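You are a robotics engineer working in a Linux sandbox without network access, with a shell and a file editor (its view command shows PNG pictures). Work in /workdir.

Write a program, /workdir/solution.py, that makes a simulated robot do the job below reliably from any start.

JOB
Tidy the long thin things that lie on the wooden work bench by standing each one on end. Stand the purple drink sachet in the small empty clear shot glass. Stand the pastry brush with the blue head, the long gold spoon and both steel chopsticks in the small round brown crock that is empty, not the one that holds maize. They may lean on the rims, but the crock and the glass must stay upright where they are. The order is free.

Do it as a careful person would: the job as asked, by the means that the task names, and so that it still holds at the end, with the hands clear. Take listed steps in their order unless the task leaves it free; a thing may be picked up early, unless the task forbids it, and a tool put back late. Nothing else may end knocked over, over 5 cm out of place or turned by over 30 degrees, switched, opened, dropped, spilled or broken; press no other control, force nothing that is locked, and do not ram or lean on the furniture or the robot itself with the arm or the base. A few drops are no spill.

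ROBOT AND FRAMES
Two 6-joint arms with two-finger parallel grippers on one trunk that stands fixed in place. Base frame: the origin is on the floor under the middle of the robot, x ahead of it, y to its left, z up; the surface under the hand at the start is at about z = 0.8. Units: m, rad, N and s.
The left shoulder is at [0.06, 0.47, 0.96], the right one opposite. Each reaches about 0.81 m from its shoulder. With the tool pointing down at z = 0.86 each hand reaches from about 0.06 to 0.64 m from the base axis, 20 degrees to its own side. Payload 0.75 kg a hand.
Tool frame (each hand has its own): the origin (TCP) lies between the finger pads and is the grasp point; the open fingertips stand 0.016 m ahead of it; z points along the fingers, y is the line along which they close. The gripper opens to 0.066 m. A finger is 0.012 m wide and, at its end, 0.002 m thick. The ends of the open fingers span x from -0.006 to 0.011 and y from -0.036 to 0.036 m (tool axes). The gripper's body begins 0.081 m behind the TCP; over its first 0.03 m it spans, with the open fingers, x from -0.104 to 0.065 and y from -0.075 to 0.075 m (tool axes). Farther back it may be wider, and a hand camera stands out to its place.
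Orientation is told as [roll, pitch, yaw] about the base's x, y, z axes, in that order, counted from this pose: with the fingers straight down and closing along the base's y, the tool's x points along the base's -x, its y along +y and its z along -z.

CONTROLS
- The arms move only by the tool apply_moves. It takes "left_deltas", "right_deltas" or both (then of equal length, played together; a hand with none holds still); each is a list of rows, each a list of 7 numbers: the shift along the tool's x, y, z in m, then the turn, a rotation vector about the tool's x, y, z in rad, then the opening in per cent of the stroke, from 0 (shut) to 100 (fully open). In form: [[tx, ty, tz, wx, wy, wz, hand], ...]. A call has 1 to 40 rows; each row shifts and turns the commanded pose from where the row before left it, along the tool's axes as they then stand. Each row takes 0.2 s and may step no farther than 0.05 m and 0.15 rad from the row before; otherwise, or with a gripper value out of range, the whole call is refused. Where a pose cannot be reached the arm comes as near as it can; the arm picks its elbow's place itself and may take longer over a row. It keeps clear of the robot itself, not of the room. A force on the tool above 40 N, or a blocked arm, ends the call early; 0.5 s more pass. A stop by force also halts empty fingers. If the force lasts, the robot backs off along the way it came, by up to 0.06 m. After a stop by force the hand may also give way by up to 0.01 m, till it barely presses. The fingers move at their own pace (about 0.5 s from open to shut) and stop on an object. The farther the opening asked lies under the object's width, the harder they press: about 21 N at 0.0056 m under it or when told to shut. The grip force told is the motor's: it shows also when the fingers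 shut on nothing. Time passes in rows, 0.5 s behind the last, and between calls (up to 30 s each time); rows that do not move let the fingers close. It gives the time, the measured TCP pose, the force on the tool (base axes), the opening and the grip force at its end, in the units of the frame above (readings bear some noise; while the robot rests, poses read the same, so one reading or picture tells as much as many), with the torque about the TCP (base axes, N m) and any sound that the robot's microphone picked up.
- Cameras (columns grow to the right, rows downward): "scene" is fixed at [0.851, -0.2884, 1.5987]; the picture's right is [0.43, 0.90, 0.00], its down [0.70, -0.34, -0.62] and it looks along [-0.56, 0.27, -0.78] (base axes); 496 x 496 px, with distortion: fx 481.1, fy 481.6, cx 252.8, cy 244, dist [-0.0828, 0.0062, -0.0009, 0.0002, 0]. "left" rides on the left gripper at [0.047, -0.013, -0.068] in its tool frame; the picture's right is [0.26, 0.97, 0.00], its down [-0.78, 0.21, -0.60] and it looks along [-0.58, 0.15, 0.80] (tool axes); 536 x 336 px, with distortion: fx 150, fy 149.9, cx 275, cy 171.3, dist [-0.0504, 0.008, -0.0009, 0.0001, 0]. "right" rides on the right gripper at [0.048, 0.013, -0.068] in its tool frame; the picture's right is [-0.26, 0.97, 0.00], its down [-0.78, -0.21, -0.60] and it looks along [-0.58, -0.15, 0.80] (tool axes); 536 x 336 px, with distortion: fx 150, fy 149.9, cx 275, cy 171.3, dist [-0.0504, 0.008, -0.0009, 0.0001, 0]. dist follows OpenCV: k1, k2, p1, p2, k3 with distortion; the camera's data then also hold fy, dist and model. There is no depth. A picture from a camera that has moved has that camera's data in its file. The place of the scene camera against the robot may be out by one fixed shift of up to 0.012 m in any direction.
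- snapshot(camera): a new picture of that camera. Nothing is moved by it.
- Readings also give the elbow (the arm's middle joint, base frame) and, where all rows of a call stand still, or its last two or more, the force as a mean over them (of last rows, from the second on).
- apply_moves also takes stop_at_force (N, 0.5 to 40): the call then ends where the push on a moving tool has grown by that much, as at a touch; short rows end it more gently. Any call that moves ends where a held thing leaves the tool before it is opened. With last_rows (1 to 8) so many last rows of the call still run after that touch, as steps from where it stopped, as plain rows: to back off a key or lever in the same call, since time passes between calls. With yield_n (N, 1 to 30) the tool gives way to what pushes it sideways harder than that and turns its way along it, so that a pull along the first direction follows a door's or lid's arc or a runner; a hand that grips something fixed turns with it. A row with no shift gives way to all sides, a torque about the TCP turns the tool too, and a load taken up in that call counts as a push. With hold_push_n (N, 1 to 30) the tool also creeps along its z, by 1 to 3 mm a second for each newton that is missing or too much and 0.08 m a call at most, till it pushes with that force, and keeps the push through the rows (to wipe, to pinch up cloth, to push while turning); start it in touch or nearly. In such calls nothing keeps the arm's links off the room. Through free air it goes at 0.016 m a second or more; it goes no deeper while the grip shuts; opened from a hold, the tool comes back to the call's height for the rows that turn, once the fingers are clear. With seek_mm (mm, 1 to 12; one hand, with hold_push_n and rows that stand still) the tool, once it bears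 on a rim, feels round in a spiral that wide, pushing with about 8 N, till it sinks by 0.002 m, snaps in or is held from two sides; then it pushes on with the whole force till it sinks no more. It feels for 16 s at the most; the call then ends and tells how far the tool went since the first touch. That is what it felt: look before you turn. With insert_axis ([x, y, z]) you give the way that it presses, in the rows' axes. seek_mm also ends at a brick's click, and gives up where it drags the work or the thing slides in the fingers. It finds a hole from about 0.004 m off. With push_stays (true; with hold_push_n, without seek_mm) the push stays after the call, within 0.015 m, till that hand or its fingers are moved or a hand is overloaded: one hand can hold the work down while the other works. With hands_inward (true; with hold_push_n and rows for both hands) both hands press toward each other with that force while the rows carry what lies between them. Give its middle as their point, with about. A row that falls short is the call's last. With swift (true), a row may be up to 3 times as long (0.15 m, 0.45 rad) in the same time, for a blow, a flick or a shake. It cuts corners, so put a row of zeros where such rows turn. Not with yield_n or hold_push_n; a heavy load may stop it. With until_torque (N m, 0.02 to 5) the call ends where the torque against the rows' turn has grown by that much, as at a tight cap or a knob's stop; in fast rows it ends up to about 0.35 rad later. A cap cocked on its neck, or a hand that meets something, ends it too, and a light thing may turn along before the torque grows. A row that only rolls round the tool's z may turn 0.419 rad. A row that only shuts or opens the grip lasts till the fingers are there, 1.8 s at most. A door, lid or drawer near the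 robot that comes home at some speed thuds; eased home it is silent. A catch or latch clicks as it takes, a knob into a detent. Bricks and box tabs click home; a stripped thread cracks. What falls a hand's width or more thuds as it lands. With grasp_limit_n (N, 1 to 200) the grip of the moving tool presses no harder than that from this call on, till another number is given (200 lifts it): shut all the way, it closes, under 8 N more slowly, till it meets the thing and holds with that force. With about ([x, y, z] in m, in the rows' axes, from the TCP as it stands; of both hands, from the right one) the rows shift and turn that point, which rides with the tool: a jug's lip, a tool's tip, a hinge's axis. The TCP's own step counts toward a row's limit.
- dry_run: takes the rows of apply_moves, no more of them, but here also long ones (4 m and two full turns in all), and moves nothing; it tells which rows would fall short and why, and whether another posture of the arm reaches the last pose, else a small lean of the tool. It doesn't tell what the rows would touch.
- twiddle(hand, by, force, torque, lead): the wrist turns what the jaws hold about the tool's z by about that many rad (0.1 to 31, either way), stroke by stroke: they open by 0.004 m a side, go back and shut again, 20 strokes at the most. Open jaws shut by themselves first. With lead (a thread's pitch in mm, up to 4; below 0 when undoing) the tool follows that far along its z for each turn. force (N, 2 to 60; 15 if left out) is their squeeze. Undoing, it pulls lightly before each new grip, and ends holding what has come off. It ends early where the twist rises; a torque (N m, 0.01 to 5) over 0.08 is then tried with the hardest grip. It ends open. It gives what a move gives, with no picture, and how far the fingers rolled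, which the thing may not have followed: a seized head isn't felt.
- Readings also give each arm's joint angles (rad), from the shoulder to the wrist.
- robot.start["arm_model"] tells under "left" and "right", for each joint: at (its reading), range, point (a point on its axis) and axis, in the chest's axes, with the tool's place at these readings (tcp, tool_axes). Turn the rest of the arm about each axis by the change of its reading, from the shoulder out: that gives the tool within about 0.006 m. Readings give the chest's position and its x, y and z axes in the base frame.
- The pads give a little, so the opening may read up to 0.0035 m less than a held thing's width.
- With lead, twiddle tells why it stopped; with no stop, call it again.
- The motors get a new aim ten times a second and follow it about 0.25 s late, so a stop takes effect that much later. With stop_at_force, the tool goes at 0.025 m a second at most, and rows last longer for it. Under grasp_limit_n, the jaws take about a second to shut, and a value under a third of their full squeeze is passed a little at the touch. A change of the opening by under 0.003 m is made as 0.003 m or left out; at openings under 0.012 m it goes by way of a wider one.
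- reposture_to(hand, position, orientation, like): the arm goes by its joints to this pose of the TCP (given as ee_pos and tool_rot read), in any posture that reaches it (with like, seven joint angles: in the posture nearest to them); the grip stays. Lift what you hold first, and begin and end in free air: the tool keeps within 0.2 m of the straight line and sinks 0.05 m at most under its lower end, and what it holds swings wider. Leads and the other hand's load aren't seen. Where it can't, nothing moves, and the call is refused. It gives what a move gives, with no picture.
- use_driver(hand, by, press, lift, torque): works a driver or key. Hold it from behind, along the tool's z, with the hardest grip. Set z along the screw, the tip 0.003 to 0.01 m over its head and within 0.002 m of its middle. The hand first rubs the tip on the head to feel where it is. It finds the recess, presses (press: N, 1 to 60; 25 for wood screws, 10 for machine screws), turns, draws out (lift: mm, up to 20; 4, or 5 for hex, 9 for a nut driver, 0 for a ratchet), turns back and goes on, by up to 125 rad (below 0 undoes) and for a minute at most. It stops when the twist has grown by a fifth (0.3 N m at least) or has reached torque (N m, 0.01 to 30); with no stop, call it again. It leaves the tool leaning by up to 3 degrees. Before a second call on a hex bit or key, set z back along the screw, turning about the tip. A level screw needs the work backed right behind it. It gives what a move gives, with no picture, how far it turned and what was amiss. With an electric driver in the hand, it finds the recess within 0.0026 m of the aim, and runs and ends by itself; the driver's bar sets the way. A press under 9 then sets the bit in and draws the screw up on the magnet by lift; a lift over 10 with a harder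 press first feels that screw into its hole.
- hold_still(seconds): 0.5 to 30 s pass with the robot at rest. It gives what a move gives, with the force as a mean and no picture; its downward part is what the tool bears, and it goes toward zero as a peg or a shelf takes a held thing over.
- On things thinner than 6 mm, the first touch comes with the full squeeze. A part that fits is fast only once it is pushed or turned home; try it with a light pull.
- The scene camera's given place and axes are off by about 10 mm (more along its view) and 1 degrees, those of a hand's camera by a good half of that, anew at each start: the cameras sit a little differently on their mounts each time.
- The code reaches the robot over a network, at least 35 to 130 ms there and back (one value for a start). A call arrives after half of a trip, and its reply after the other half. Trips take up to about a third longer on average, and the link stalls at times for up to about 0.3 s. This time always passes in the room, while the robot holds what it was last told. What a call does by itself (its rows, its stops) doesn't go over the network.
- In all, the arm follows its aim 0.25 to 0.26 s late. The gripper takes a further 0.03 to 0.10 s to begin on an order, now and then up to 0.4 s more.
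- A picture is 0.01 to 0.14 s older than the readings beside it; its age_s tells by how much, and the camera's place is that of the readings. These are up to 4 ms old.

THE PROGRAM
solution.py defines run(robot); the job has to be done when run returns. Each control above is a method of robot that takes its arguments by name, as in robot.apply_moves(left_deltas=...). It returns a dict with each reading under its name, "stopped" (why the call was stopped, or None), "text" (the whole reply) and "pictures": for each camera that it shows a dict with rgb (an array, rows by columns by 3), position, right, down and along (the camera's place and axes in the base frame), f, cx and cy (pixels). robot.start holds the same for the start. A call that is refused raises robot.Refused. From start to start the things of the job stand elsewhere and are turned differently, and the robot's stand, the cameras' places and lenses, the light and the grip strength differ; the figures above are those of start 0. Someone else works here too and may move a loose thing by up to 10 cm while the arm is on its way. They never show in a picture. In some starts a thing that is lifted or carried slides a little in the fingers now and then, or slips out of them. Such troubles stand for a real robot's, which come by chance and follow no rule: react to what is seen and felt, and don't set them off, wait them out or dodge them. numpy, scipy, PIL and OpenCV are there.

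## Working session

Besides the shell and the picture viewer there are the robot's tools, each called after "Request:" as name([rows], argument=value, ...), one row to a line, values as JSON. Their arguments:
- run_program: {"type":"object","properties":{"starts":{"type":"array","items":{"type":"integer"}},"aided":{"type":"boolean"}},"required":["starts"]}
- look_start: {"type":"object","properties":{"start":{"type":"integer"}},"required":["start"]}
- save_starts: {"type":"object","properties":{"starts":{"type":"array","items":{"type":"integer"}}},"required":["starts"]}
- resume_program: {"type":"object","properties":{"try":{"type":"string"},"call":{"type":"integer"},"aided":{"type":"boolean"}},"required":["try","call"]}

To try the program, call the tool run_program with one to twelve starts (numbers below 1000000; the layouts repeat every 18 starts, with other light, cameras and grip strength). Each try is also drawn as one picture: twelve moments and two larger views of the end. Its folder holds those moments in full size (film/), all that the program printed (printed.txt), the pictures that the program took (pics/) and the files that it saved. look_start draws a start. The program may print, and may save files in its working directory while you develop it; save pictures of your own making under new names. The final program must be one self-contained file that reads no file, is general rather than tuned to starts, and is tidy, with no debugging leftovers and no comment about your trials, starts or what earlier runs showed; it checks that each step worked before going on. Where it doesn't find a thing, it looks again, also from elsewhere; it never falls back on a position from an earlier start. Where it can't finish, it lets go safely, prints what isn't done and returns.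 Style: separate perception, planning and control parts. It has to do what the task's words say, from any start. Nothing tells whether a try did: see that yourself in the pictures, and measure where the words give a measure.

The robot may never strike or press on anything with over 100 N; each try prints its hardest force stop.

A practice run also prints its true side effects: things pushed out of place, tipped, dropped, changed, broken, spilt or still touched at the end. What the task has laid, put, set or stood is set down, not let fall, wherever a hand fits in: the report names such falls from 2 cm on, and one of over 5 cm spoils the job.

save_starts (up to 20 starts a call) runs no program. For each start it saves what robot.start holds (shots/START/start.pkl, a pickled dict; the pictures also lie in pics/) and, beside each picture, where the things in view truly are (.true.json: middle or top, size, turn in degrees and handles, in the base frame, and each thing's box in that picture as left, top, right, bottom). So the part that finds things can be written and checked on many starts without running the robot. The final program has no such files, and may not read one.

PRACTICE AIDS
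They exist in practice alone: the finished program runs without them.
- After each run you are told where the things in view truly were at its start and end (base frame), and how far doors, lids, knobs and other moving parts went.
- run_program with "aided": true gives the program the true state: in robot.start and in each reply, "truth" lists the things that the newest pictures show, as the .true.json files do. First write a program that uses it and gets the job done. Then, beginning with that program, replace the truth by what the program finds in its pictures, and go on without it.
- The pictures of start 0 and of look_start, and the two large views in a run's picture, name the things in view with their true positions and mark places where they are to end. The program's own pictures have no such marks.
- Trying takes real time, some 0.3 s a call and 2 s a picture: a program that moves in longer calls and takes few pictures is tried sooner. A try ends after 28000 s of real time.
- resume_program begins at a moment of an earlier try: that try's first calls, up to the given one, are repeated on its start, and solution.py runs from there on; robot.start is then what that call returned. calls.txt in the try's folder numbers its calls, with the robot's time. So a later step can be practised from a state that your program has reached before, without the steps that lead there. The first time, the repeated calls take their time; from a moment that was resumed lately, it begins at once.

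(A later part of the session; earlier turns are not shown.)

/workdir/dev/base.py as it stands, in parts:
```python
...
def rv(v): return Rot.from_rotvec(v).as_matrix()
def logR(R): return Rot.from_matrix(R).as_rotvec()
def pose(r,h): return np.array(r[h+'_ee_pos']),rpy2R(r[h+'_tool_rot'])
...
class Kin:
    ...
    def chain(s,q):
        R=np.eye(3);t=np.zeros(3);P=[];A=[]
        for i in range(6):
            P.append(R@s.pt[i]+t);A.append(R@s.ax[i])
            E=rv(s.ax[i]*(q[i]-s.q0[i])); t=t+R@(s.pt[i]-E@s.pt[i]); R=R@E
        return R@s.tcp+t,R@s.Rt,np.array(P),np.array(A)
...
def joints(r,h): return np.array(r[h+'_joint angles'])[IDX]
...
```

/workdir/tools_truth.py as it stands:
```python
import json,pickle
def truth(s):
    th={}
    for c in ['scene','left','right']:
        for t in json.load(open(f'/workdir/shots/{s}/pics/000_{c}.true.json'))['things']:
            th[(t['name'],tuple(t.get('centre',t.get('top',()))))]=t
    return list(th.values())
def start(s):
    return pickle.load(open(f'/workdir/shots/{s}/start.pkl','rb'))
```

View /workdir/pics/a.png

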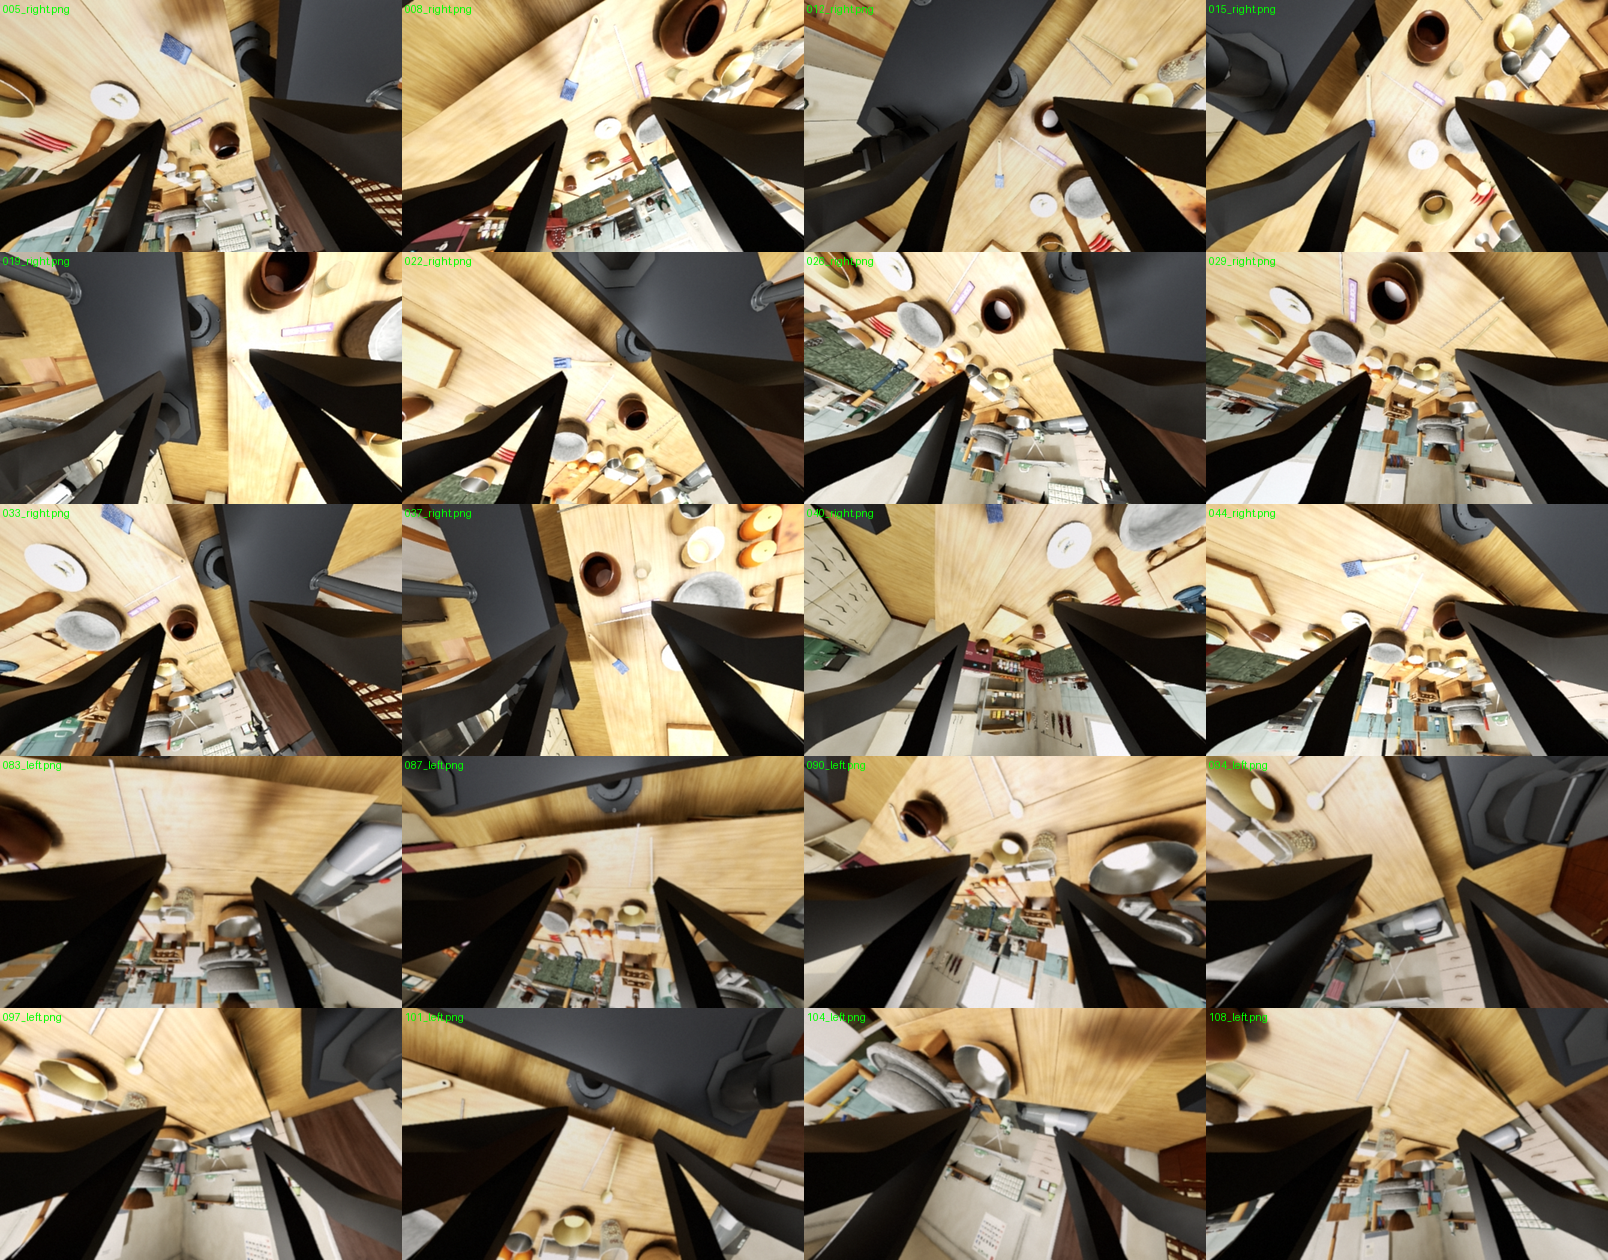

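```bash
cd /workdir; cat > dev/sfm.py <<'E'
import sys; sys.path.insert(0,'/workdir/dev')
from base import *
import cv2
from scipy.optimize import least_squares
from scipy.sparse import lil_matrix
def camR(p): return Rot.from_matrix(np.array([p['right'],p['down'],p['along']]).T).as_matrix()
def Kmat(p): return np.array([[p['f'],0,p['cx']],[0,p['fy'],p['cy']],[0,0,1.]])
def norm(p,uv):
    return cv2.undistortPointsIter(np.asarray(uv,float).reshape(-1,1,2),Kmat(p),np.array(p['dist']),None,None,(3,30,1e-9)).reshape(-1,2)
def rays(p,uv):
    n=norm(p,uv); d=np.c_[n,np.ones(len(n))]; return d/np.linalg.norm(d,axis=1)[:,None]
def proj(p,X,C=None,R=None):
    C=p['position'] if C is None else C; R=camR(p) if R is None else R
    Y=(X-C)@R; z=np.maximum(Y[...,2],1e-3); x=Y[...,0]/z;y=Y[...,1]/z; r2=np.minimum(x*x+y*y,9)
    k1,k2,p1,p2,k3=p['dist']; g=1+k1*r2+k2*r2*r2
    return np.stack([p['f']*(x*g+2*p1*x*y+p2*(r2+2*x*x))+p['cx'],p['fy']*(y*g+p1*(r2+2*y*y)+2*p2*x*y)+p['cy']],-1)
def fingermask(pics):
    g=np.array([p['rgb'].max(2) for p in pics]); m=(np.percentile(g,75,axis=0)<85).astype(np.uint8)
    return cv2.dilate(m,np.ones((9,9),np.uint8))
def feats(p,mask):
    g=cv2.cvtColor(p['rgb'],cv2.COLOR_RGB2GRAY); g=cv2.resize(g,None,fx=2,fy=2,interpolation=cv2.INTER_CUBIC)
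    kp,d=cv2.SIFT_create(contrastThreshold=0.015).detectAndCompute(g,cv2.resize(1-mask,None,fx=2,fy=2,interpolation=0))
    uv=np.array([k.pt for k in kp]); uv=(uv-0.25+0.5)/2-0.5
    d=np.sqrt(d/d.sum(1)[:,None])
    return rays(p,uv),d
def match(fa,fb,Pa,Pb):
    S=fa[1]@fb[1].T
    a=fa[0]@Pa[1].T;b=fb[0]@Pb[1].T;t=Pb[0]-Pa[0]; t/=np.linalg.norm(t)
    n=np.cross(t,a); n/=np.linalg.norm(n,axis=1)[:,None]
    ok=(np.abs(n@b.T)<0.15)&((a@t)[:,None]>(b@t)[None]-0.15)
    S=np.where(ok,S,0)
    j=S.argmax(1);i=np.arange(len(j)); s1=S[i,j]; back=S.argmax(0)[j]==i; S[i,j]=0; s2=S.max(1)
    g=back&(np.sqrt(2-2*s1+1e-6)<0.8*np.sqrt(2-2*s2+1e-6))&(s1>0.85)
    return i[g],j[g]
def epi(a,b,Pa,Pb):
    a=a@Pa[1].T;b=b@Pb[1].T;t=Pb[0]-Pa[0]
    na=np.cross(t,a);nb=np.cross(t,b)
    return (na*b).sum(1)/np.sqrt((na**2).sum(1)+(nb**2).sum(1))*150
if __name__=='__main__':
    run=sys.argv[1]
    s,log=pickle.load(open(f'runs/{run}/log.pkl','rb'))
    out={}
    for h in ('right','left'):
        L=[l for l in log if l['h']==h]; mask=fingermask([l['pic'] for l in L])
        F=[feats(l['pic'],mask) for l in L]; P=[(l['pic']['position'],camR(l['pic'])) for l in L]
        M={}
        for a in range(len(L)):
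            for b in range(a):
                i,j=match(F[a],F[b],P[a],P[b])
                if len(i)>=12: M[a,b]=(F[a][0][i],F[b][0][j])
        print(h,[len(f[0]) for f in F],len(M),sum(len(v[0]) for v in M.values()))
        out[h]=M
    pickle.dump(out,open(f'runs/{run}/matches.pkl','wb'))
E
time python3 dev/sfm.py 004_start0; python3 dev/sfm.py 004_start21
cat > dev/fit1.py <<'E'
from sfm import *
np.set_printoptions(precision=2,suppress=True,linewidth=170)
def torques(k,q):
    t,R,P,A=k.chain(q)
    coms=[(P[1]+P[2])/2,(P[2]*0.7+P[4]*.3),(P[2]*.2+P[4]*.8),P[4]+R[:,2]*0.04,P[4]+R[:,2]*0.11-R[:,0]*0.012]
    ms=[0.79,0.32,0.41,0.12,0.6]
    tau=np.zeros(6)
    for j in range(1,6):
        for c,m in zip(coms[j-1:],ms[j-1:]): tau[j]+=A[j]@np.cross(c-P[j],[0,0,-9.81*m])
    return tau
if __name__=='__main__':
  for run in sys.argv[1:]:
    s,log=pickle.load(open(f'runs/{run}/log.pkl','rb')); MM=pickle.load(open(f'runs/{run}/matches.pkl','rb'))
    for h in ('right','left'):
        L=[l for l in log if l['h']==h]; M=MM[h]; k=Kin(s['arm_model'][h],np.array(s['chest position']))
        Q=[joints(l['r'],h) for l in L]; T=[pose(l['r'],h) for l in L]
        P=[(l['pic']['position'],camR(l['pic'])) for l in L]
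        CH=[k.chain(q) for q in Q]; TAU=np.array([torques(k,q) for q in Q])
        def poses(x,mode):
            out=[]
            for n,(c,R) in enumerate(P):
                dq=x[:6]+mode[0]*x[12:18]*TAU[n]*np.array([1,.3,.5,2,1,10])+mode[1]*x[18:24]*np.tanh(TAU[n]/0.02)
                c=c+R@x[6:9]*0.2; R=R@rv(x[9:12]*0.3)
                for j in range(5,-1,-1):
                    E=rv(CH[n][3][j]*dq[j]); c=CH[n][2][j]+E@(c-CH[n][2][j]); R=E@R
                out.append((c,R))
            return out
        def res(x,mode):
            PP=poses(x,mode)
            return np.concatenate([epi(a,b,PP[i],PP[j]) for (i,j),(a,b) in M.items()])
        x=np.zeros(24); print(run,h,'raw',np.median(np.abs(res(x,(0,0)))))
        for mode in [(0,0),(1,0),(1,1)]:
            for sc in (3,0.7):
                x=least_squares(lambda x:np.r_[res(x,mode),x/0.03*0.5],x,loss='cauchy',f_scale=sc,max_nfev=15).x
            r=res(x,mode); print(mode,'med',np.median(np.abs(r)),'in',np.mean(np.abs(r)<1)); print('  off',np.degrees(x[:6]),'mount',x[6:9]*200,np.degrees(x[9:12]*.3),'comp',np.degrees(x[12:18]),'lash',np.degrees(x[18:]))
        PP=poses(x,mode)
        print(np.array([np.r_[(PP[n][0]-P[n][0])*1000,np.degrees(logR(PP[n][1]@P[n][1].T)),np.degrees(logR(T[n][1].T@PP[n][1]@P[n][1].T@T[n][1]))] for n in range(6)]))
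E
cd /workdir; time python3 dev/fit1.py 004_start0 004_start21
```

```text
right [1880, 2304, 1274, 1373, 1132, 1432, 2711, 2224, 2031, 1218, 2056, 2087, 2297, 1211, 2246, 1873, 2106, 1931, 1087, 1206, 2173, 1747] 231 18307
left [906, 927, 1138, 844, 817, 483, 1068, 951, 1221, 1188, 1024, 1094, 484, 945, 866, 1025, 601, 950, 1224, 950, 775, 1141] 217 10033
right [2986, 3897, 2743, 2813, 2191, 2457, 4325, 4005, 3406, 2545, 3548, 3710, 3956, 2077, 4027, 3189, 3477, 3361, 2075, 2514, 3666, 3128] 231 28746
left [788, 861, 966, 669, 765, 417, 931, 726, 1126, 923, 915, 804, 426, 781, 747, 888, 534, 813, 974, 821, 672, 909] 211 8816
004_start0 right raw 2.2482759863188337
(0, 0) med 0.7703320086749015 in 0.5306167039930081
  off [ 0.   -0.25  0.29  1.8  -1.28 -1.17] mount [ 3.36 -0.94 12.89] [ 0.45 -0.45  0.11] comp [0. 0. 0. 0. 0. 0.] lash [0. 0. 0. 0. 0. 0.]
(1, 0) med 0.7777571936812037 in 0.5307259518217076
  off [-0.   -0.23  0.42  1.82 -1.28 -1.03] mount [ 3.23  0.03 10.23] [ 0.39 -0.38 -0.02] comp [ 0.   -0.04 -0.1  -0.23 -0.43 -0.18] lash [0. 0. 0. 0. 0. 0.]
(1, 1) med 0.7786104102359256 in 0.5306167039930081
  off [ 0.   -0.12  0.22  1.82 -1.29 -1.05] mount [ 3.25  0.04 10.21] [ 0.39 -0.39 -0.  ] comp [ 0.   -0.04 -0.11 -0.23 -0.45 -0.82] lash [ 0.   -0.12  0.22 -0.    0.01  0.15]
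[[  0.57  13.1   -7.21   1.58  -1.43   0.4    1.07  -1.69  -0.84]
 [  8.57   5.74  -4.78   1.89  -0.35   0.74  -2.03   0.1   -0.36]
 [  0.2    2.38  -5.75   2.75   0.56   0.86  -1.14   2.21  -1.57]
 [  3.4    4.23  -5.85   2.53  -0.76   0.92  -1.82   1.23  -1.73]
 [ -0.49   0.26  -6.27   2.83   0.03   0.49  -0.19   2.72  -0.9 ]
 [  0.11   8.15 -10.99   1.93  -0.21   1.31  -0.53  -1.39  -1.81]]
004_start0 left raw 1.8857936116020024
(0, 0) med 0.671404318368002 in 0.5566630120602013
  off [-0.   -0.08 -0.2   1.27 -0.85 -0.92] mount [-2.28 -3.51 12.35] [-0.01 -0.04  0.46] comp [0. 0. 0. 0. 0. 0.] lash [0. 0. 0. 0. 0. 0.]
(1, 0) med 0.6824056319305004 in 0.5575600518289644
  off [-0.   -0.36  0.32  1.27 -0.73 -1.09] mount [-2.01 -2.05  9.35] [-0.05  0.02  0.31] comp [-0.    0.05 -0.29 -0.25 -0.5  -0.15] lash [0. 0. 0. 0. 0. 0.]
(1, 1) med 0.6850849335745813 in 0.5585567626831456
  off [ 0.   -0.17  0.09  1.28 -0.74 -1.12] mount [-1.74 -2.35  9.67] [-0.05  0.01  0.28] comp [-0.    0.05 -0.21 -0.24 -0.52 -0.77] lash [ 0.   -0.17  0.09  0.01  0.    0.16]
[[ 5.32 -3.79 -6.28 -1.34 -0.51 -1.26  1.37 -0.82  1.04]
 [ 1.19 -5.07 -5.7  -1.72 -0.09 -1.52  1.53 -0.42  1.67]
 [ 5.33 -8.96 -3.44 -1.27 -1.55 -1.12  0.54 -1.76  1.37]
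 [ 2.21 -0.28 -6.16 -1.4  -0.83 -1.54  1.47  0.55  1.6 ]
 [ 3.94  3.22 -4.04 -0.9   1.08 -1.24  0.74  1.21  1.23]
 [-1.97 -1.88 -5.87 -2.1   0.32 -1.16  1.33  0.51  1.96]]
004_start21 right raw 2.0336838356174436
(0, 0) med 0.7340384172217986 in 0.5356223474570375
  off [-0.    0.1   0.17  2.08  0.39 -0.78] mount [ 1.14 -4.31 -1.38] [-0.08 -0.31  0.14] comp [0. 0. 0. 0. 0. 0.] lash [0. 0. 0. 0. 0. 0.]
(1, 0) med 0.7340196759396661 in 0.5359354344952341
  off [ 0.   -0.05 -0.18  2.08  0.45 -0.71] mount [ 1.07 -3.89 -1.65] [-0.06 -0.27  0.08] comp [-0.    0.06  0.22 -0.02 -0.21  0.16] lash [0. 0. 0. 0. 0. 0.]
(1, 1) med 0.7352348858465008 in 0.5359354344952341
  off [ 0.   -0.03 -0.09  2.07  0.45 -0.67] mount [ 1.04 -3.9  -1.63] [-0.06 -0.25  0.06] comp [-0.    0.07  0.23 -0.04 -0.27  0.05] lash [-0.   -0.03 -0.09  0.01  0.02  0.03]
[[-3.99  1.51 -2.99  2.05  0.56  0.4  -0.93 -1.9  -0.47]
 [-6.31  6.3  -0.69  1.44  1.25  0.44 -1.24  1.52  0.11]
 [-5.33  4.65  3.28  1.16  1.59  1.4   0.79  1.95 -1.18]
 [-4.18  5.4   3.44  1.75  0.77  1.37 -0.26  1.95 -1.28]
 [-2.73  6.85  1.58  1.43  1.66  0.83  1.64  1.59 -0.53]
 [-5.46  0.09  0.05  1.63  1.31  0.97 -1.68 -0.31 -1.55]]
004_start21 left raw 1.5119748547495195
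(0, 0) med 0.5870267605039499 in 0.5897232304900182
  off [ 0.    0.07 -0.08 -0.2  -1.92  0.49] mount [ 0.56  2.3  -3.17] [ 0.04 -0.48 -0.09] comp [0. 0. 0. 0. 0. 0.] lash [0. 0. 0. 0. 0. 0.]
(1, 0) med 0.5853800934378356 in 0.5905172413793104
  off [-0.    0.02 -0.89 -0.21 -1.88  0.41] mount [ 0.68  3.11 -4.29] [ 0.04 -0.45 -0.13] comp [-0.    0.03  0.45 -0.11 -0.46 -0.25] lash [0. 0. 0. 0. 0. 0.]
(1, 1) med 0.5725977331746703 in 0.5922186932849365
  off [-0.    0.01 -0.36 -0.2  -1.89  0.22] mount [ 1.13  4.63 -3.68] [ 0.22 -0.42 -0.31] comp [-0.    0.04  0.38 -0.04 -0.47 -0.52] lash [ 0.    0.01 -0.36 -0.01  0.03  0.1 ]
[[ 5.02 -0.98  4.94 -1.3  -1.59 -0.09  1.   -1.79 -0.17]
 [ 5.27 -1.94  4.18 -1.81 -1.01  0.55  1.36 -1.64 -0.24]
 [ 5.68  1.37  4.65 -0.73 -1.37  0.61 -0.38 -1.61 -0.2 ]
 [ 4.4   1.39  5.33 -0.65 -2.26  0.36  2.17 -0.96 -0.26]
 [ 1.07 -4.49  5.52 -1.84 -1.27 -0.99  2.44  0.05 -0.26]
 [ 6.05 -1.88  2.78 -1.61 -1.23  1.11  2.08 -0.98 -0.27]]
real	0m11.391s
user	0m18.463s
sys	0m0.939s

real	1m38.992s
user	2m14.354s
sys	0m0.419s
```

```bash
cd /workdir; cat > dev/fit2.py <<'E'
from fit1 import *
def run_fit(run,h):
    s,log=pickle.load(open(f'runs/{run}/log.pkl','rb')); MM=pickle.load(open(f'runs/{run}/matches.pkl','rb'))
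    L=[l for l in log if l['h']==h]; M=MM[h]; k=Kin(s['arm_model'][h],np.array(s['chest position']))
    Q=np.array([joints(l['r'],h) for l in L]); N=len(L)
    C0=np.array([l['pic']['position'] for l in L]); R00=np.array([camR(l['pic']) for l in L])
    CH=[k.chain(q) for q in Q]; TAU=np.array([torques(k,q) for q in Q])
    PT=np.array([c[2] for c in CH]);AX=np.array([c[3] for c in CH])
    I=np.concatenate([[i]*len(a) for (i,j),(a,b) in M.items()]);J=np.concatenate([[j]*len(a) for (i,j),(a,b) in M.items()])
    A=np.concatenate([a for a,b in M.values()]);B=np.concatenate([b for a,b in M.values()])
    def poses(x):
        dq=x[:6]+x[12:].reshape(N,6)
        c=C0+R00@x[6:9]; R=R00@rv(x[9:12])
        for j in range(5,-1,-1):
            E=rv(AX[:,j]*dq[:,j:j+1]); c=PT[:,j]+np.einsum('nij,nj->ni',E,c-PT[:,j]); R=E@R
        return c,R
    def res(x):
        c,R=poses(x)
        a=np.einsum('nij,nj->ni',R[I],A);b=np.einsum('nij,nj->ni',R[J],B);t=c[J]-c[I]
        na=np.cross(t,a);nb=np.cross(t,b)
        return (na*b).sum(1)/np.sqrt((na**2).sum(1)+(nb**2).sum(1))*150
    sig=np.r_[[.01,.01,.01,.03,.03,.03],[.004]*3,[.008]*3,np.tile([.003,.003,.003,.01,.01,.01],N)]
    x=np.zeros(len(sig))
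    for sc in (4,2,2,1,1,.5,.5,.5,.4,.4,.4):
        r=res(x); w=1/(1+(r/sc)**2)**2
        Jm=np.array([(res(x+1e-6*e)-r)/1e-6 for e in np.eye(len(x))]).T
        H=Jm.T@(Jm*w[:,None])/1.0+np.diag(1/sig**2); x=x-np.linalg.solve(H,Jm.T@(w*r)/1.0+x/sig**2)
    r=res(x); print(run,h,'med',np.median(np.abs(r)),np.mean(np.abs(r)<1),'off',np.degrees(x[:6]),x[6:9]*1000,np.degrees(x[9:12]))
    D=np.degrees(x[12:].reshape(N,6)+x[:6])
    dQ=np.diff(np.vstack([Q[0],Q]),axis=0)
    print(np.c_[D,TAU[:,1:],np.sign(dQ[:,3:]),Q[:,3:]])
    return x,poses(x),D,TAU,dQ,Q
if __name__=='__main__':
    for run in sys.argv[1:]:
        for h in ('right','left'): pickle.dump(run_fit(run,h),open(f'runs/{run}/fit_{h}.pkl','wb'))
E
time python3 dev/fit2.py 004_start0 004_start21
```

```text
004_start0 right med 0.782962595991012 0.5285409952477195 off [-0.   -0.04  0.    1.6  -0.85 -0.91] [ 1.68 -0.97  5.79] [ 0.11 -0.16 -0.22]
[[ 0.03 -0.07 -0.02  1.55 -0.81 -1.13  4.39  3.31 -0.21 -0.05  0.01  0.    0.    0.    0.21  1.59 -1.35]
 [ 0.07  0.04  0.03  1.41 -1.22 -0.87  3.05  3.61 -0.02  0.24  0.01 -1.   -1.    1.    0.09  1.31  0.52]
 [-0.01  0.05  0.06  2.07 -0.87 -0.38  5.73  3.12 -0.23 -0.01 -0.    1.    1.    1.    0.51  1.97  1.56]
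 [-0.06 -0.03  0.01  1.82 -0.84 -0.81  6.73  3.1  -0.25 -0.02  0.01  1.    1.   -1.    0.53  2.05  1.02]
 [-0.03 -0.11  0.03  1.79 -0.66 -0.56  3.61  3.34 -0.16 -0.01 -0.01 -1.   -1.    1.    0.33  1.62  2.01]
 [-0.12 -0.1   0.02  1.53 -0.58 -1.34  4.02  3.11 -0.05 -0.17  0.01 -1.    1.   -1.    0.03  2.14 -0.52]
 [ 0.05 -0.14 -0.03  1.73 -0.73 -1.07  6.44  2.98  0.11  0.17 -0.02 -1.   -1.    1.   -0.23  2.   -0.22]
 [ 0.03 -0.09 -0.03  1.66 -0.88 -1.    6.65  3.4   0.22  0.22 -0.02 -1.   -1.    1.   -0.31  1.67  0.28]
 [-0.01 -0.1  -0.12  1.82 -0.49 -1.2   4.43  3.15 -0.19 -0.04  0.02  1.    1.   -1.    0.23  2.02 -0.91]
 [-0.04 -0.02  0.03  1.88 -0.79 -0.59  6.84  3.07 -0.2   0.03 -0.01  1.   -1.    1.    0.44  1.93  2.11]
 [ 0.01 -0.1  -0.01  1.22 -0.98 -0.92  5.53  3.28  0.36  0.03 -0.01 -1.   -1.   -1.   -0.48  1.81  1.11]
 [ 0.07 -0.08  0.01  1.63 -0.88 -1.01  3.14  3.54  0.06  0.18 -0.01  1.   -1.   -1.   -0.09  1.48 -0.02]
 [ 0.01 -0.04 -0.02  1.3  -1.01 -1.07  5.66  3.3   0.32  0.18 -0.   -1.    1.    1.   -0.43  1.73  0.99]
 [-0.01  0.    0.03  1.71 -0.86 -0.74  7.36  3.32 -0.03  0.11  0.01  1.   -1.    1.    0.14  1.68  1.97]
 [ 0.07 -0.04  0.06  1.29 -1.09 -0.88  4.26  3.42  0.16  0.17  0.   -1.   -1.   -1.   -0.16  1.65  0.8 ]
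 [ 0.   -0.01  0.06  1.68 -0.8  -0.78  5.28  3.42  0.08  0.06  0.01  1.   -1.    1.   -0.01  1.56  1.55]
 [-0.06 -0.   -0.08  1.44 -1.08 -0.95  4.64  3.66  0.19  0.34  0.01 -1.   -1.   -1.   -0.27  0.9   0.87]
 [ 0.07  0.03  0.05  1.72 -1.32 -1.23  3.29  3.67 -0.24  0.29  0.    1.    1.   -1.    0.33  1.12 -0.74]
 [ 0.02  0.01  0.06  1.77 -0.45 -0.99  6.22  3.09  0.02 -0.26  0.01 -1.    1.    1.   -0.07  2.15 -0.3 ]
 [-0.09 -0.03  0.03  1.75 -0.67 -0.74  5.89  3.16 -0.19 -0.12  0.    1.   -1.    1.    0.4   2.02  0.98]
 [ 0.06 -0.05 -0.05  1.28 -0.96 -0.9   2.73  3.33  0.2   0.11 -0.01 -1.   -1.   -1.   -0.24  1.77  0.76]
 [-0.08 -0.06 -0.03  1.42 -0.76 -0.99  4.73  3.38  0.34  0.02 -0.02 -1.   -1.    1.   -0.45  1.43  0.92]]
004_start0 left med 0.7138448220600497 0.5519784710455496 off [ 0.   -0.35 -0.22  1.14 -0.37 -1.21] [-1.15 -1.99  4.34] [-0.48  0.06  0.17]
[[ 0.05 -0.38 -0.31  1.09 -0.24 -1.14  3.71  3.47  0.1   0.13 -0.01  0.    0.    0.   -0.12  1.37  0.34]
 [-0.03 -0.4  -0.25  1.51 -0.3  -1.11  5.49  3.36 -0.08  0.1   0.01  1.    1.    1.    0.17  1.77  0.54]
 [ 0.06 -0.31 -0.22  1.22 -0.63 -1.46  5.24  3.55 -0.24  0.23  0.01  1.   -1.   -1.    0.32  1.49 -0.42]
 [-0.02 -0.37 -0.22  1.11 -0.39 -1.12  2.55  3.33  0.04  0.02  0.   -1.    1.    1.    0.04  1.77  1.11]
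 [-0.03 -0.38 -0.24  1.07 -0.13 -1.26  4.44  3.2   0.39 -0.15 -0.01 -1.   -1.    1.   -0.51  1.67  1.69]
 [ 0.   -0.25 -0.11  1.84 -0.27 -0.9   6.36  3.19 -0.18 -0.15 -0.    1.    1.   -1.    0.37  1.94  1.05]
 [ 0.   -0.42 -0.27  0.85 -0.35 -1.38  5.5   3.39  0.49  0.08  0.02 -1.   -1.    1.   -0.69  1.57  1.71]
 [ 0.07 -0.45 -0.29  1.15 -0.07 -1.15  4.98  3.3   0.33 -0.06 -0.01  1.   -1.   -1.   -0.4   1.56  1.38]
 [ 0.05 -0.36 -0.21  0.91 -0.42 -1.42  6.5   3.13  0.45  0.09  0.   -1.    1.    1.   -0.69  1.87  1.45]
 [-0.01 -0.35 -0.18  0.76 -0.7  -1.15  3.09  3.66  0.29  0.28 -0.02  1.   -1.   -1.   -0.53  0.97  0.48]
 [ 0.   -0.42 -0.23  1.06 -0.12 -1.11  5.64  3.05  0.33 -0.27 -0.    1.    1.    1.   -0.47  2.03  2.11]
 [ 0.01 -0.43 -0.27  1.22 -0.49 -1.43  5.47  3.55 -0.37  0.16  0.    1.   -1.   -1.    0.53  1.16 -1.17]
 [ 0.01 -0.31 -0.18  1.42 -0.38 -1.03  5.22  3.36 -0.23  0.01  0.01 -1.    1.    1.    0.43  1.43  1.18]
 [-0.05 -0.39 -0.18  0.89 -0.05 -1.43  5.39  3.32  0.29 -0.04 -0.02 -1.    1.   -1.   -0.5   1.64 -0.81]
 [ 0.02 -0.34 -0.25  0.85 -0.21 -1.03  4.76  3.32  0.42 -0.05 -0.02 -1.    1.    1.   -0.55  1.66  1.2 ]
 [-0.01 -0.41 -0.23  1.3  -0.22 -1.13  4.69  3.33  0.07  0.01 -0.    1.    1.   -1.   -0.04  1.81  0.67]
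 [-0.04 -0.32 -0.2   1.26 -0.47 -0.87  6.55  3.22  0.09 -0.    0.01 -1.    1.    1.   -0.05  1.81  2.18]
 [-0.01 -0.18 -0.1   1.31 -0.87 -1.69  4.82  3.73 -0.27  0.34  0.02  1.   -1.   -1.    0.54  0.85 -0.43]
 [ 0.02 -0.27 -0.18  1.02 -0.82 -1.39  5.32  3.78 -0.13  0.44 -0.02 -1.    1.   -1.    0.15  1.09 -0.68]
 [-0.01 -0.38 -0.26  1.44 -0.32 -1.07  5.67  3.31  0.09  0.04 -0.   -1.    1.    1.   -0.05  1.81  0.98]
 [-0.04 -0.35 -0.19  1.03 -0.31 -1.    3.69  3.23  0.27 -0.13 -0.   -1.   -1.    1.   -0.31  1.7   1.96]
 [-0.05 -0.38 -0.25  0.98 -0.34 -1.4   3.84  3.39  0.47  0.01 -0.   -1.   -1.   -1.   -0.65  1.5   1.54]]
004_start21 right med 0.7339481145704595 0.5352396855214638 off [ 0.   -0.16  0.24  1.69  0.43 -0.48] [ 0.51 -1.94 -0.74] [ 0.02 -0.06 -0.09]
[[-0.1  -0.18  0.27  1.85  0.14 -0.41  4.28  3.33 -0.21 -0.04  0.01  0.    0.    0.    0.2   1.6  -1.34]
 [ 0.03 -0.22  0.2   1.78  0.39 -0.39  3.03  3.61 -0.02  0.24  0.01 -1.   -1.    1.    0.08  1.31  0.52]
 [ 0.05 -0.12  0.27  1.56  0.43 -0.61  5.74  3.12 -0.24 -0.01 -0.    1.    1.    1.    0.51  1.97  1.56]
 [ 0.1  -0.21  0.2   1.73  0.41 -0.46  6.73  3.1  -0.25 -0.02  0.01  1.    1.   -1.    0.53  2.04  1.03]
 [-0.16 -0.07  0.29  1.7   0.31 -0.68  3.6   3.34 -0.16 -0.01 -0.01 -1.   -1.    1.    0.33  1.62  2.01]
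 [ 0.07 -0.18  0.25  1.68  0.31 -0.29  4.02  3.11 -0.06 -0.16  0.01 -1.    1.   -1.    0.04  2.13 -0.52]
 [-0.01 -0.17  0.24  1.64  0.65 -0.61  6.43  2.99  0.11  0.17 -0.02 -1.   -1.    1.   -0.23  2.   -0.22]
 [-0.01 -0.13  0.28  1.74  0.67 -0.51  6.63  3.4   0.22  0.22 -0.02 -1.   -1.    1.   -0.32  1.67  0.28]
 [-0.06 -0.17  0.22  1.64  0.37 -0.46  4.43  3.14 -0.19 -0.04  0.02  1.    1.   -1.    0.23  2.02 -0.9 ]
 [ 0.06 -0.11  0.26  1.62  0.35 -0.67  6.81  3.07 -0.2   0.03 -0.01  1.   -1.    1.    0.44  1.93  2.11]
 [-0.05 -0.18  0.19  1.81  0.42 -0.57  5.52  3.28  0.36  0.04 -0.01 -1.   -1.   -1.   -0.48  1.81  1.11]
 [-0.09 -0.2   0.1   1.71  0.67 -0.55  3.14  3.53  0.06  0.17 -0.01  1.   -1.   -1.   -0.09  1.48 -0.02]
 [-0.01 -0.2   0.22  1.77  0.47 -0.57  5.65  3.3   0.32  0.18 -0.   -1.    1.    1.   -0.43  1.74  0.99]
 [ 0.03 -0.11  0.26  1.63  0.42 -0.59  7.36  3.32 -0.03  0.11  0.01  1.   -1.    1.    0.15  1.68  1.97]
 [ 0.01 -0.19  0.23  1.79  0.38 -0.46  4.26  3.42  0.16  0.16  0.   -1.   -1.   -1.   -0.17  1.66  0.8 ]
 [-0.05 -0.08  0.24  1.7   0.56 -0.48  5.27  3.42  0.08  0.07  0.01  1.   -1.    1.   -0.01  1.55  1.54]
 [ 0.05 -0.18  0.26  1.56  0.55 -0.25  4.64  3.66  0.19  0.33  0.01 -1.   -1.   -1.   -0.28  0.9   0.87]
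 [-0.04 -0.11  0.22  1.74  0.19 -0.37  3.26  3.68 -0.24  0.29 -0.    1.    1.   -1.    0.32  1.12 -0.73]
 [ 0.11 -0.1   0.21  1.52  0.62 -0.16  6.21  3.09  0.02 -0.26  0.01 -1.    1.    1.   -0.07  2.15 -0.3 ]
 [ 0.1  -0.23  0.27  1.74  0.29 -0.44  5.9   3.16 -0.19 -0.13  0.    1.   -1.    1.    0.4   2.02  0.98]
 [-0.02 -0.17  0.28  1.83  0.26 -0.51  2.71  3.34  0.2   0.11 -0.01 -1.   -1.   -1.   -0.24  1.76  0.76]
 [-0.02 -0.19  0.35  1.62  0.6  -0.51  4.75  3.38  0.34  0.02 -0.02 -1.   -1.    1.   -0.45  1.44  0.91]]
004_start21 left med 0.575620843107165 0.5934664246823956 off [-0.    0.04  0.04 -0.18 -1.9   0.38] [ 0.43  2.03 -1.21] [ 0.1  -0.24 -0.22]
[[ 0.    0.08  0.03 -0.2  -1.92  0.37  3.71  3.47  0.1   0.13 -0.01  0.    0.    0.   -0.11  1.37  0.35]
 [-0.03  0.11  0.07 -0.17 -1.99  0.26  5.47  3.36 -0.08  0.1   0.01  1.    1.    1.    0.16  1.77  0.53]
 [ 0.01  0.04  0.04 -0.21 -1.86  0.4   5.23  3.55 -0.24  0.23  0.01  1.   -1.   -1.    0.31  1.49 -0.42]
 [-0.01  0.02  0.01 -0.11 -2.01  0.44  2.55  3.33  0.03  0.02  0.   -1.    1.    1.    0.05  1.77  1.11]
 [ 0.04 -0.    0.05 -0.18 -1.92  0.37  4.47  3.19  0.39 -0.15 -0.01 -1.   -1.    1.   -0.51  1.67  1.69]
 [-0.   -0.02  0.02 -0.19 -1.89  0.38  6.36  3.19 -0.18 -0.15 -0.    1.    1.   -1.    0.37  1.94  1.05]
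 [ 0.09  0.09  0.07 -0.26 -1.83  0.49  5.5   3.4   0.49  0.08  0.02 -1.   -1.    1.   -0.69  1.57  1.71]
 [-0.16  0.06  0.09 -0.14 -1.98  0.23  4.98  3.3   0.33 -0.06 -0.01  1.   -1.   -1.   -0.4   1.56  1.38]
 [ 0.06  0.01  0.02 -0.17 -1.85  0.33  6.49  3.13  0.45  0.09  0.   -1.    1.    1.   -0.69  1.88  1.45]
 [ 0.03  0.06  0.09 -0.14 -1.91  0.27  3.08  3.66  0.29  0.28 -0.02  1.   -1.   -1.   -0.53  0.97  0.48]
 [ 0.03  0.04  0.04 -0.19 -1.95  0.45  5.64  3.05  0.33 -0.27 -0.    1.    1.    1.   -0.48  2.03  2.11]
 [-0.03  0.06  0.09 -0.27 -1.83  0.42  5.46  3.55 -0.37  0.16  0.    1.   -1.   -1.    0.53  1.16 -1.17]
 [-0.07  0.04  0.04 -0.21 -2.04  0.42  5.23  3.35 -0.23  0.01  0.01 -1.    1.    1.    0.43  1.43  1.18]
 [-0.05 -0.07  0.03  0.01 -1.7   0.14  5.39  3.32  0.29 -0.04 -0.02 -1.    1.   -1.   -0.5   1.64 -0.81]
 [ 0.05  0.18  0.04 -0.19 -2.02  0.53  4.77  3.32  0.42 -0.05 -0.02 -1.    1.    1.   -0.55  1.66  1.2 ]
 [-0.03 -0.01  0.02 -0.11 -1.91  0.34  4.69  3.33  0.07  0.01 -0.01  1.    1.   -1.   -0.05  1.81  0.67]
 [-0.02 -0.02  0.01 -0.27 -1.85  0.45  6.57  3.22  0.09 -0.    0.01 -1.    1.    1.   -0.05  1.81  2.18]
 [ 0.07  0.15  0.   -0.24 -2.06  0.5   4.82  3.72 -0.27  0.33  0.02  1.   -1.   -1.    0.55  0.85 -0.44]
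 [ 0.02  0.08  0.07 -0.22 -1.86  0.49  5.31  3.79 -0.13  0.44 -0.02 -1.    1.   -1.    0.15  1.08 -0.69]
 [-0.06  0.02  0.04 -0.13 -1.96  0.28  5.65  3.31  0.09  0.04 -0.   -1.    1.    1.   -0.05  1.81  0.98]
 [ 0.03 -0.    0.   -0.23 -1.92  0.42  3.68  3.23  0.27 -0.13 -0.   -1.   -1.    1.   -0.31  1.7   1.96]
 [ 0.04 -0.    0.05 -0.12 -1.83  0.31  3.81  3.4   0.47  0.01  0.   -1.   -1.   -1.   -0.65  1.49  1.54]]
real	0m14.345s
user	0m19.093s
sys	0m0.216s
```

```bash
cd /workdir; cat > dev/fit3.py <<'E'
from fit1 import *
def run_fit(run,h,intr,free):
    s,log=pickle.load(open(f'runs/{run}/log.pkl','rb')); MM=pickle.load(open(f'runs/{run}/matches.pkl','rb'))
    L=[l for l in log if l['h']==h]; M=MM[h]; k=Kin(s['arm_model'][h],np.array(s['chest position']))
    Q=np.array([joints(l['r'],h) for l in L]); N=len(L)
    C0=np.array([l['pic']['position'] for l in L]); R00=np.array([camR(l['pic']) for l in L])
    CH=[k.chain(q) for q in Q]; TAU=np.array([torques(k,q) for q in Q])
    PT=np.array([c[2] for c in CH]);AX=np.array([c[3] for c in CH])
    I=np.concatenate([[i]*len(a) for (i,j),(a,b) in M.items()]);J=np.concatenate([[j]*len(a) for (i,j),(a,b) in M.items()])
    A=np.concatenate([a for a,b in M.values()]);B=np.concatenate([b for a,b in M.values()])
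    def poses(x):
        dq=x[:6]+x[18:].reshape(N,6)
        c=C0+R00@x[6:9]; R=R00@rv(x[9:12])
        for j in range(5,-1,-1):
            E=rv(AX[:,j]*dq[:,j:j+1]); c=PT[:,j]+np.einsum('nij,nj->ni',E,c-PT[:,j]); R=E@R
        return c,R
    def fix(A,y):
        n=A[:,:2]/A[:,2:]; r2=(n**2).sum(1)[:,None]
        n=n*(1+y[:2]+y[4]*r2+y[5]*r2*r2)+y[2:4]
        d=np.c_[n,np.ones(len(n))]; return d/np.linalg.norm(d,axis=1)[:,None]
    def res(x):
        c,R=poses(x)
        a=np.einsum('nij,nj->ni',R[I],fix(A,x[12:18]));b=np.einsum('nij,nj->ni',R[J],fix(B,x[12:18]));t=c[J]-c[I]
        na=np.cross(t,a);nb=np.cross(t,b)
        return (na*b).sum(1)/np.sqrt((na**2).sum(1)+(nb**2).sum(1))*150
    sig=np.r_[[.01,.01,.01,.03,.03,.03],[.004]*3,[.008]*3,[intr]*6,free*np.tile([.003,.003,.003,.01,.01,.01],N)]
    x=np.zeros(len(sig))
    for sc in (4,2,2,1,1,.5,.5,.5,.4,.4,.4):
        r=res(x); w=1/(1+(r/sc)**2)**2
        Jm=np.array([(res(x+1e-6*e)-r)/1e-6 for e in np.eye(len(x))]).T
        H=Jm.T@(Jm*w[:,None])*10+np.diag(1/sig**2); x=x-np.linalg.solve(H,Jm.T@(w*r)*10+x/sig**2)
    r=res(x); print(run,h,intr,free,'hist',np.histogram(np.abs(r),[0,.1,.2,.3,.5,1,2,4,100])[0],'off',np.degrees(x[:6]),x[6:9]*1000,np.degrees(x[9:12]),x[12:18]*100)
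    D=np.degrees(x[18:].reshape(N,6)+x[:6])
    return x,poses(x),D,TAU,Q
if __name__=='__main__':
    for run in sys.argv[1:]:
        for h in ('right','left'):
            for intr,free in [(1e-6,1e-3),(0.03,1e-3),(1e-6,1),(0.03,1)]: o=run_fit(run,h,intr,free)
            x,_,D,TAU,Q=o
            for j in range(1,6): 
                c=np.polyfit(TAU[:,j],D[:,j],1); print(j,c,np.std(D[:,j]),np.std(D[:,j]-np.polyval(c,TAU[:,j])))
E
time python3 dev/fit3.py 004_start0 004_start21
```

```text
004_start0 right 1e-06 0.001 hist [2795 2155 1434 1634 1665 1274 1415 5935] off [ 0.   -0.2   0.22  1.79 -1.25 -1.07] [ 2.66 -2.13 13.09] [ 0.37 -0.34  0.03] [-0. -0.  0.  0. -0.  0.]
004_start0 right 0.03 0.001 hist [2632 2115 1416 1668 1834 1305 1446 5891] off [ 0.   -0.23  0.23  1.84 -1.22 -0.88] [ 1.54 -2.79  7.43] [ 0.11 -0.36 -0.1 ] [-1.15 -1.53  0.52 -0.16 -0.11  0.02]
004_start0 right 1e-06 1 hist [2631 2080 1420 1744 1832 1279 1406 5915] off [ 0.   -0.25 -0.34  1.55 -0.46 -0.83] [1.62 0.9  4.76] [ 0.24 -0.17 -0.2 ] [ 0. -0.  0. -0.  0.  0.]
004_start0 right 0.03 1 hist [2709 2121 1460 1652 1771 1272 1439 5883] off [ 0.   -0.09 -0.33  1.69 -0.49 -0.86] [0.9  0.64 1.56] [-0.   -0.19 -0.21] [-1.32 -1.66  0.36 -0.59 -0.09  0.03]
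1 [-0.   -0.07] 0.1695915246237147 0.16953046256302412
2 [ 0.06 -0.54] 0.1674652009319664 0.1670425756685053
3 [-0.95  1.71] 0.2707368980932449 0.19242034754116205
4 [-0.92 -0.43] 0.21502303353047683 0.16683661715778528
5 [ 5.97 -0.86] 0.3008040490168621 0.2940483252243315
004_start0 left 1e-06 0.001 hist [1448 1161  797 1023 1144  803  766 2891] off [-0.   -0.1  -0.2   1.27 -0.87 -1.14] [-1.38 -4.24 11.75] [-0.1   0.01  0.28] [-0. -0. -0.  0. -0. -0.]
004_start0 left 0.03 0.001 hist [1339 1093  796 1071 1241  864  730 2899] off [ 0.    0.01 -0.4   1.31 -0.7  -1.13] [-0.62 -4.69  4.74] [-0.5   0.05  0.27] [-1.17 -1.73 -0.25 -0.54 -0.56  0.08]
004_start0 left 1e-06 1 hist [1478 1062  830  967 1223  835  765 2873] off [-0.   -0.41 -0.01  1.15 -0.4  -1.16] [-1.52 -1.06  2.59] [-0.56  0.03  0.14] [-0. -0. -0. -0.  0.  0.]
004_start0 left 0.03 1 hist [1537 1068  769  963 1210  860  764 2862] off [ 0.   -0.45  0.09  0.77 -0.5  -1.29] [-0.86 -1.03  0.33] [-0.64  0.08  0.19] [-1.19 -1.35 -0.07 -0.68 -0.42  0.14]
1 [ 0.   -0.46] 0.12783027103364092 0.1278302593375085
2 [ 0.08 -0.17] 0.1455702551932814 0.14488728952155294
3 [-0.56  0.84] 0.2500383963322222 0.2003947273034185
4 [-1.   -0.45] 0.2991108981112419 0.2501559013278361
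5 [-3.01 -1.3 ] 0.21055382758495444 0.20775805667798342
004_start21 right 1e-06 0.001 hist [4817 3489 2161 2486 2439 2041 2253 9060] off [-0.    0.07  0.17  2.09  0.41 -0.67] [ 0.74 -4.24 -1.34] [-0.08 -0.21  0.04] [-0.  0.  0.  0. -0.  0.]
004_start21 right 0.03 0.001 hist [4778 3525 2168 2475 2439 2040 2244 9077] off [ 0.    0.07  0.2   2.09  0.39 -0.67] [ 0.31 -4.07 -0.28] [ 0.02 -0.25  0.04] [ 0.24  0.35  0.19  0.18 -0.06  0.02]
004_start21 right 1e-06 1 hist [4904 3380 2120 2444 2546 2051 2270 9031] off [-0.   -0.19  0.4   1.52  0.27 -0.54] [ 0.3  -1.49 -0.5 ] [ 0.03 -0.03 -0.07] [-0.  0.  0. -0. -0. -0.]
004_start21 right 0.03 1 hist [4884 3373 2106 2474 2578 2039 2253 9039] off [ 0.    0.01  0.53  1.49 -0.1  -0.59] [ 0.17 -1.18  0.08] [-0.01 -0.08 -0.1 ] [ 0.06  0.47  0.09 -0.25 -0.22  0.04]
1 [-0.    0.03] 0.08726424806590158 0.08709737438893041
2 [-0.05  0.68] 0.10926511836568874 0.1089159337501477
3 [0.14 1.49] 0.18380200297072324 0.18155743801193844
4 [ 0.33 -0.12] 0.2324162088565901 0.22725191036115502
5 [ 0.22 -0.59] 0.25171738646283737 0.2517061612040704
004_start21 left 1e-06 0.001 hist [1451 1070  709  954 1019  728  647 2238] off [ 0.    0.02 -0.   -0.19 -1.94  0.25] [ 0.35  3.64 -2.65] [ 0.2  -0.34 -0.29] [-0. -0.  0.  0. -0.  0.]
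004_start21 left 0.03 0.001 hist [1473 1051  712  964  999  739  642 2236] off [ 0.   -0.02 -0.03 -0.2  -1.91  0.25] [-0.51  1.68 -1.84] [ 0.28 -0.42 -0.3 ] [0.11 0.   0.39 0.64 0.06 0.02]
004_start21 left 1e-06 1 hist [1528 1053  747  891 1017  720  638 2222] off [-0.    0.06 -0.07 -0.25 -1.78  0.43] [ 0.48  2.02 -1.43] [ 0.12 -0.14 -0.14] [ 0. -0.  0.  0.  0.  0.]
004_start21 left 0.03 1 hist [1538 1033  747  887 1039  736  624 2212] off [ 0.   -0.21  0.28 -0.22 -1.56  0.35] [ 0.21 -0.67 -0.45] [ 0.39 -0.18 -0.18] [ 0.18 -0.28  0.33  0.96 -0.1   0.09]
1 [-0.02 -0.1 ] 0.11676262938961862 0.11442215642167693
2 [ 0.16 -0.27] 0.144104568011645 0.14095402943893745
3 [ 0.42 -0.27] 0.2358535209980852 0.20846947669130966
4 [-0.29 -1.56] 0.17759188645635288 0.17104315791524025
5 [6.5  0.37] 0.24318207358146723 0.23181272313724877
real	1m43.414s
user	2m2.389s
sys	0m0.543s
```

```bash
cd /workdir; cat > dev/chk.py <<'E'
from fit1 import *
np.set_printoptions(precision=3)
for run in ['004_start0','004_start21']:
    s,log=pickle.load(open(f'runs/{run}/log.pkl','rb'))
    for h in ('right','left'):
        L=[l for l in log if l['h']==h]; k=Kin(s['arm_model'][h],np.array(s['chest position']))
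        for name,f in (('pose',lambda l:pose(l['r'],h)),('joints',lambda l:k.fk(joints(l['r'],h)))):
            A=[]
            for l in L:
                p,R=f(l); A.append(np.r_[R.T@(l['pic']['position']-p)*1000,np.degrees(logR(R.T@camR(l['pic'])))])
            A=np.array(A); print(h,name,A.mean(0),A.std(0))
import json
from tools_truth import *
for s in range(18):
    d=start(s); print(s,[ (d['pictures'][h]['f'],d['pictures'][h]['cx'],d['pictures'][h]['cy'],d['pictures'][h]['dist'][0]) for h in ('left','right')], d['left_opening'])
E
PYTHONPATH=. python3 dev/chk.py
```

```text
Traceback (most recent call last):
  File "/workdir/dev/chk.py", line 1, in <module>
    from fit1 import *
  File "/workdir/dev/fit1.py", line 1, in <module>
    from sfm import *
  File "/workdir/dev/sfm.py", line 3, in <module>
    import cv2
ModuleNotFoundError: No module named 'cv2'
```

```bash
cd /workdir; echo $PYTHONPATH | cut -c1-300; mv tools_truth.py dev/; python3 dev/chk.py
```

```text
right pose [ 49.229  12.305 -68.462 -25.701 -33.449 100.83 ] [0.165 0.144 0.122 0.093 0.073 0.036]
right joints [ 49.173  12.383 -68.655 -25.721 -33.452 100.834] [0.234 0.196 0.238 0.097 0.082 0.047]
left pose [ 46.725 -13.017 -67.695 -31.149 -24.053  72.473] [0.135 0.198 0.2   0.045 0.062 0.06 ]
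left joints [ 46.666 -12.897 -67.767 -31.157 -24.075  72.472] [0.282 0.229 0.297 0.076 0.076 0.073]
right pose [ 49.318  12.323 -68.454 -25.595 -33.379 100.851] [0.174 0.166 0.139 0.08  0.104 0.053]
right joints [ 49.349  12.255 -68.438 -25.598 -33.367 100.856] [0.208 0.187 0.311 0.086 0.097 0.051]
left pose [ 46.722 -12.939 -67.65  -31.075 -23.947  72.501] [0.11  0.17  0.14  0.07  0.074 0.067]
left joints [ 46.695 -13.041 -67.582 -31.061 -23.961  72.498] [0.274 0.214 0.285 0.069 0.079 0.071]
0 [(150.0, 275.0, 171.3, np.float64(-0.0504)), (150.0, 275.0, 171.3, np.float64(-0.0504))] 0.066
1 [(150.0, 275.0, 171.3, np.float64(-0.0504)), (150.0, 275.0, 171.3, np.float64(-0.0504))] 0.0659
2 [(150.0, 275.0, 171.3, np.float64(-0.0504)), (150.0, 275.0, 171.3, np.float64(-0.0504))] 0.0659
3 [(150.0, 275.0, 171.3, np.float64(-0.0504)), (150.0, 275.0, 171.3, np.float64(-0.0504))] 0.066
4 [(150.0, 275.0, 171.3, np.float64(-0.0504)), (150.0, 275.0, 171.3, np.float64(-0.0504))] 0.066
5 [(150.0, 275.0, 171.3, np.float64(-0.0504)), (150.0, 275.0, 171.3, np.float64(-0.0504))] 0.0659
6 [(150.0, 275.0, 171.3, np.float64(-0.0504)), (150.0, 275.0, 171.3, np.float64(-0.0504))] 0.0659
7 [(150.0, 275.0, 171.3, np.float64(-0.0504)), (150.0, 275.0, 171.3, np.float64(-0.0504))] 0.066
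8 [(150.0, 275.0, 171.3, np.float64(-0.0504)), (150.0, 275.0, 171.3, np.float64(-0.0504))] 0.066
9 [(150.0, 275.0, 171.3, np.float64(-0.0504)), (150.0, 275.0, 171.3, np.float64(-0.0504))] 0.0659
10 [(150.0, 275.0, 171.3, np.float64(-0.0504)), (150.0, 275.0, 171.3, np.float64(-0.0504))] 0.0659
11 [(150.0, 275.0, 171.3, np.float64(-0.0504)), (150.0, 275.0, 171.3, np.float64(-0.0504))] 0.066
12 [(150.0, 275.0, 171.3, np.float64(-0.0504)), (150.0, 275.0, 171.3, np.float64(-0.0504))] 0.066
13 [(150.0, 275.0, 171.3, np.float64(-0.0504)), (150.0, 275.0, 171.3, np.float64(-0.0504))] 0.066
14 [(150.0, 275.0, 171.3, np.float64(-0.0504)), (150.0, 275.0, 171.3, np.float64(-0.0504))] 0.0659
15 [(150.0, 275.0, 171.3, np.float64(-0.0504)), (150.0, 275.0, 171.3, np.float64(-0.0504))] 0.066
16 [(150.0, 275.0, 171.3, np.float64(-0.0504)), (150.0, 275.0, 171.3, np.float64(-0.0504))] 0.066
17 [(150.0, 275.0, 171.3, np.float64(-0.0504)), (150.0, 275.0, 171.3, np.float64(-0.0504))] 0.0661
```

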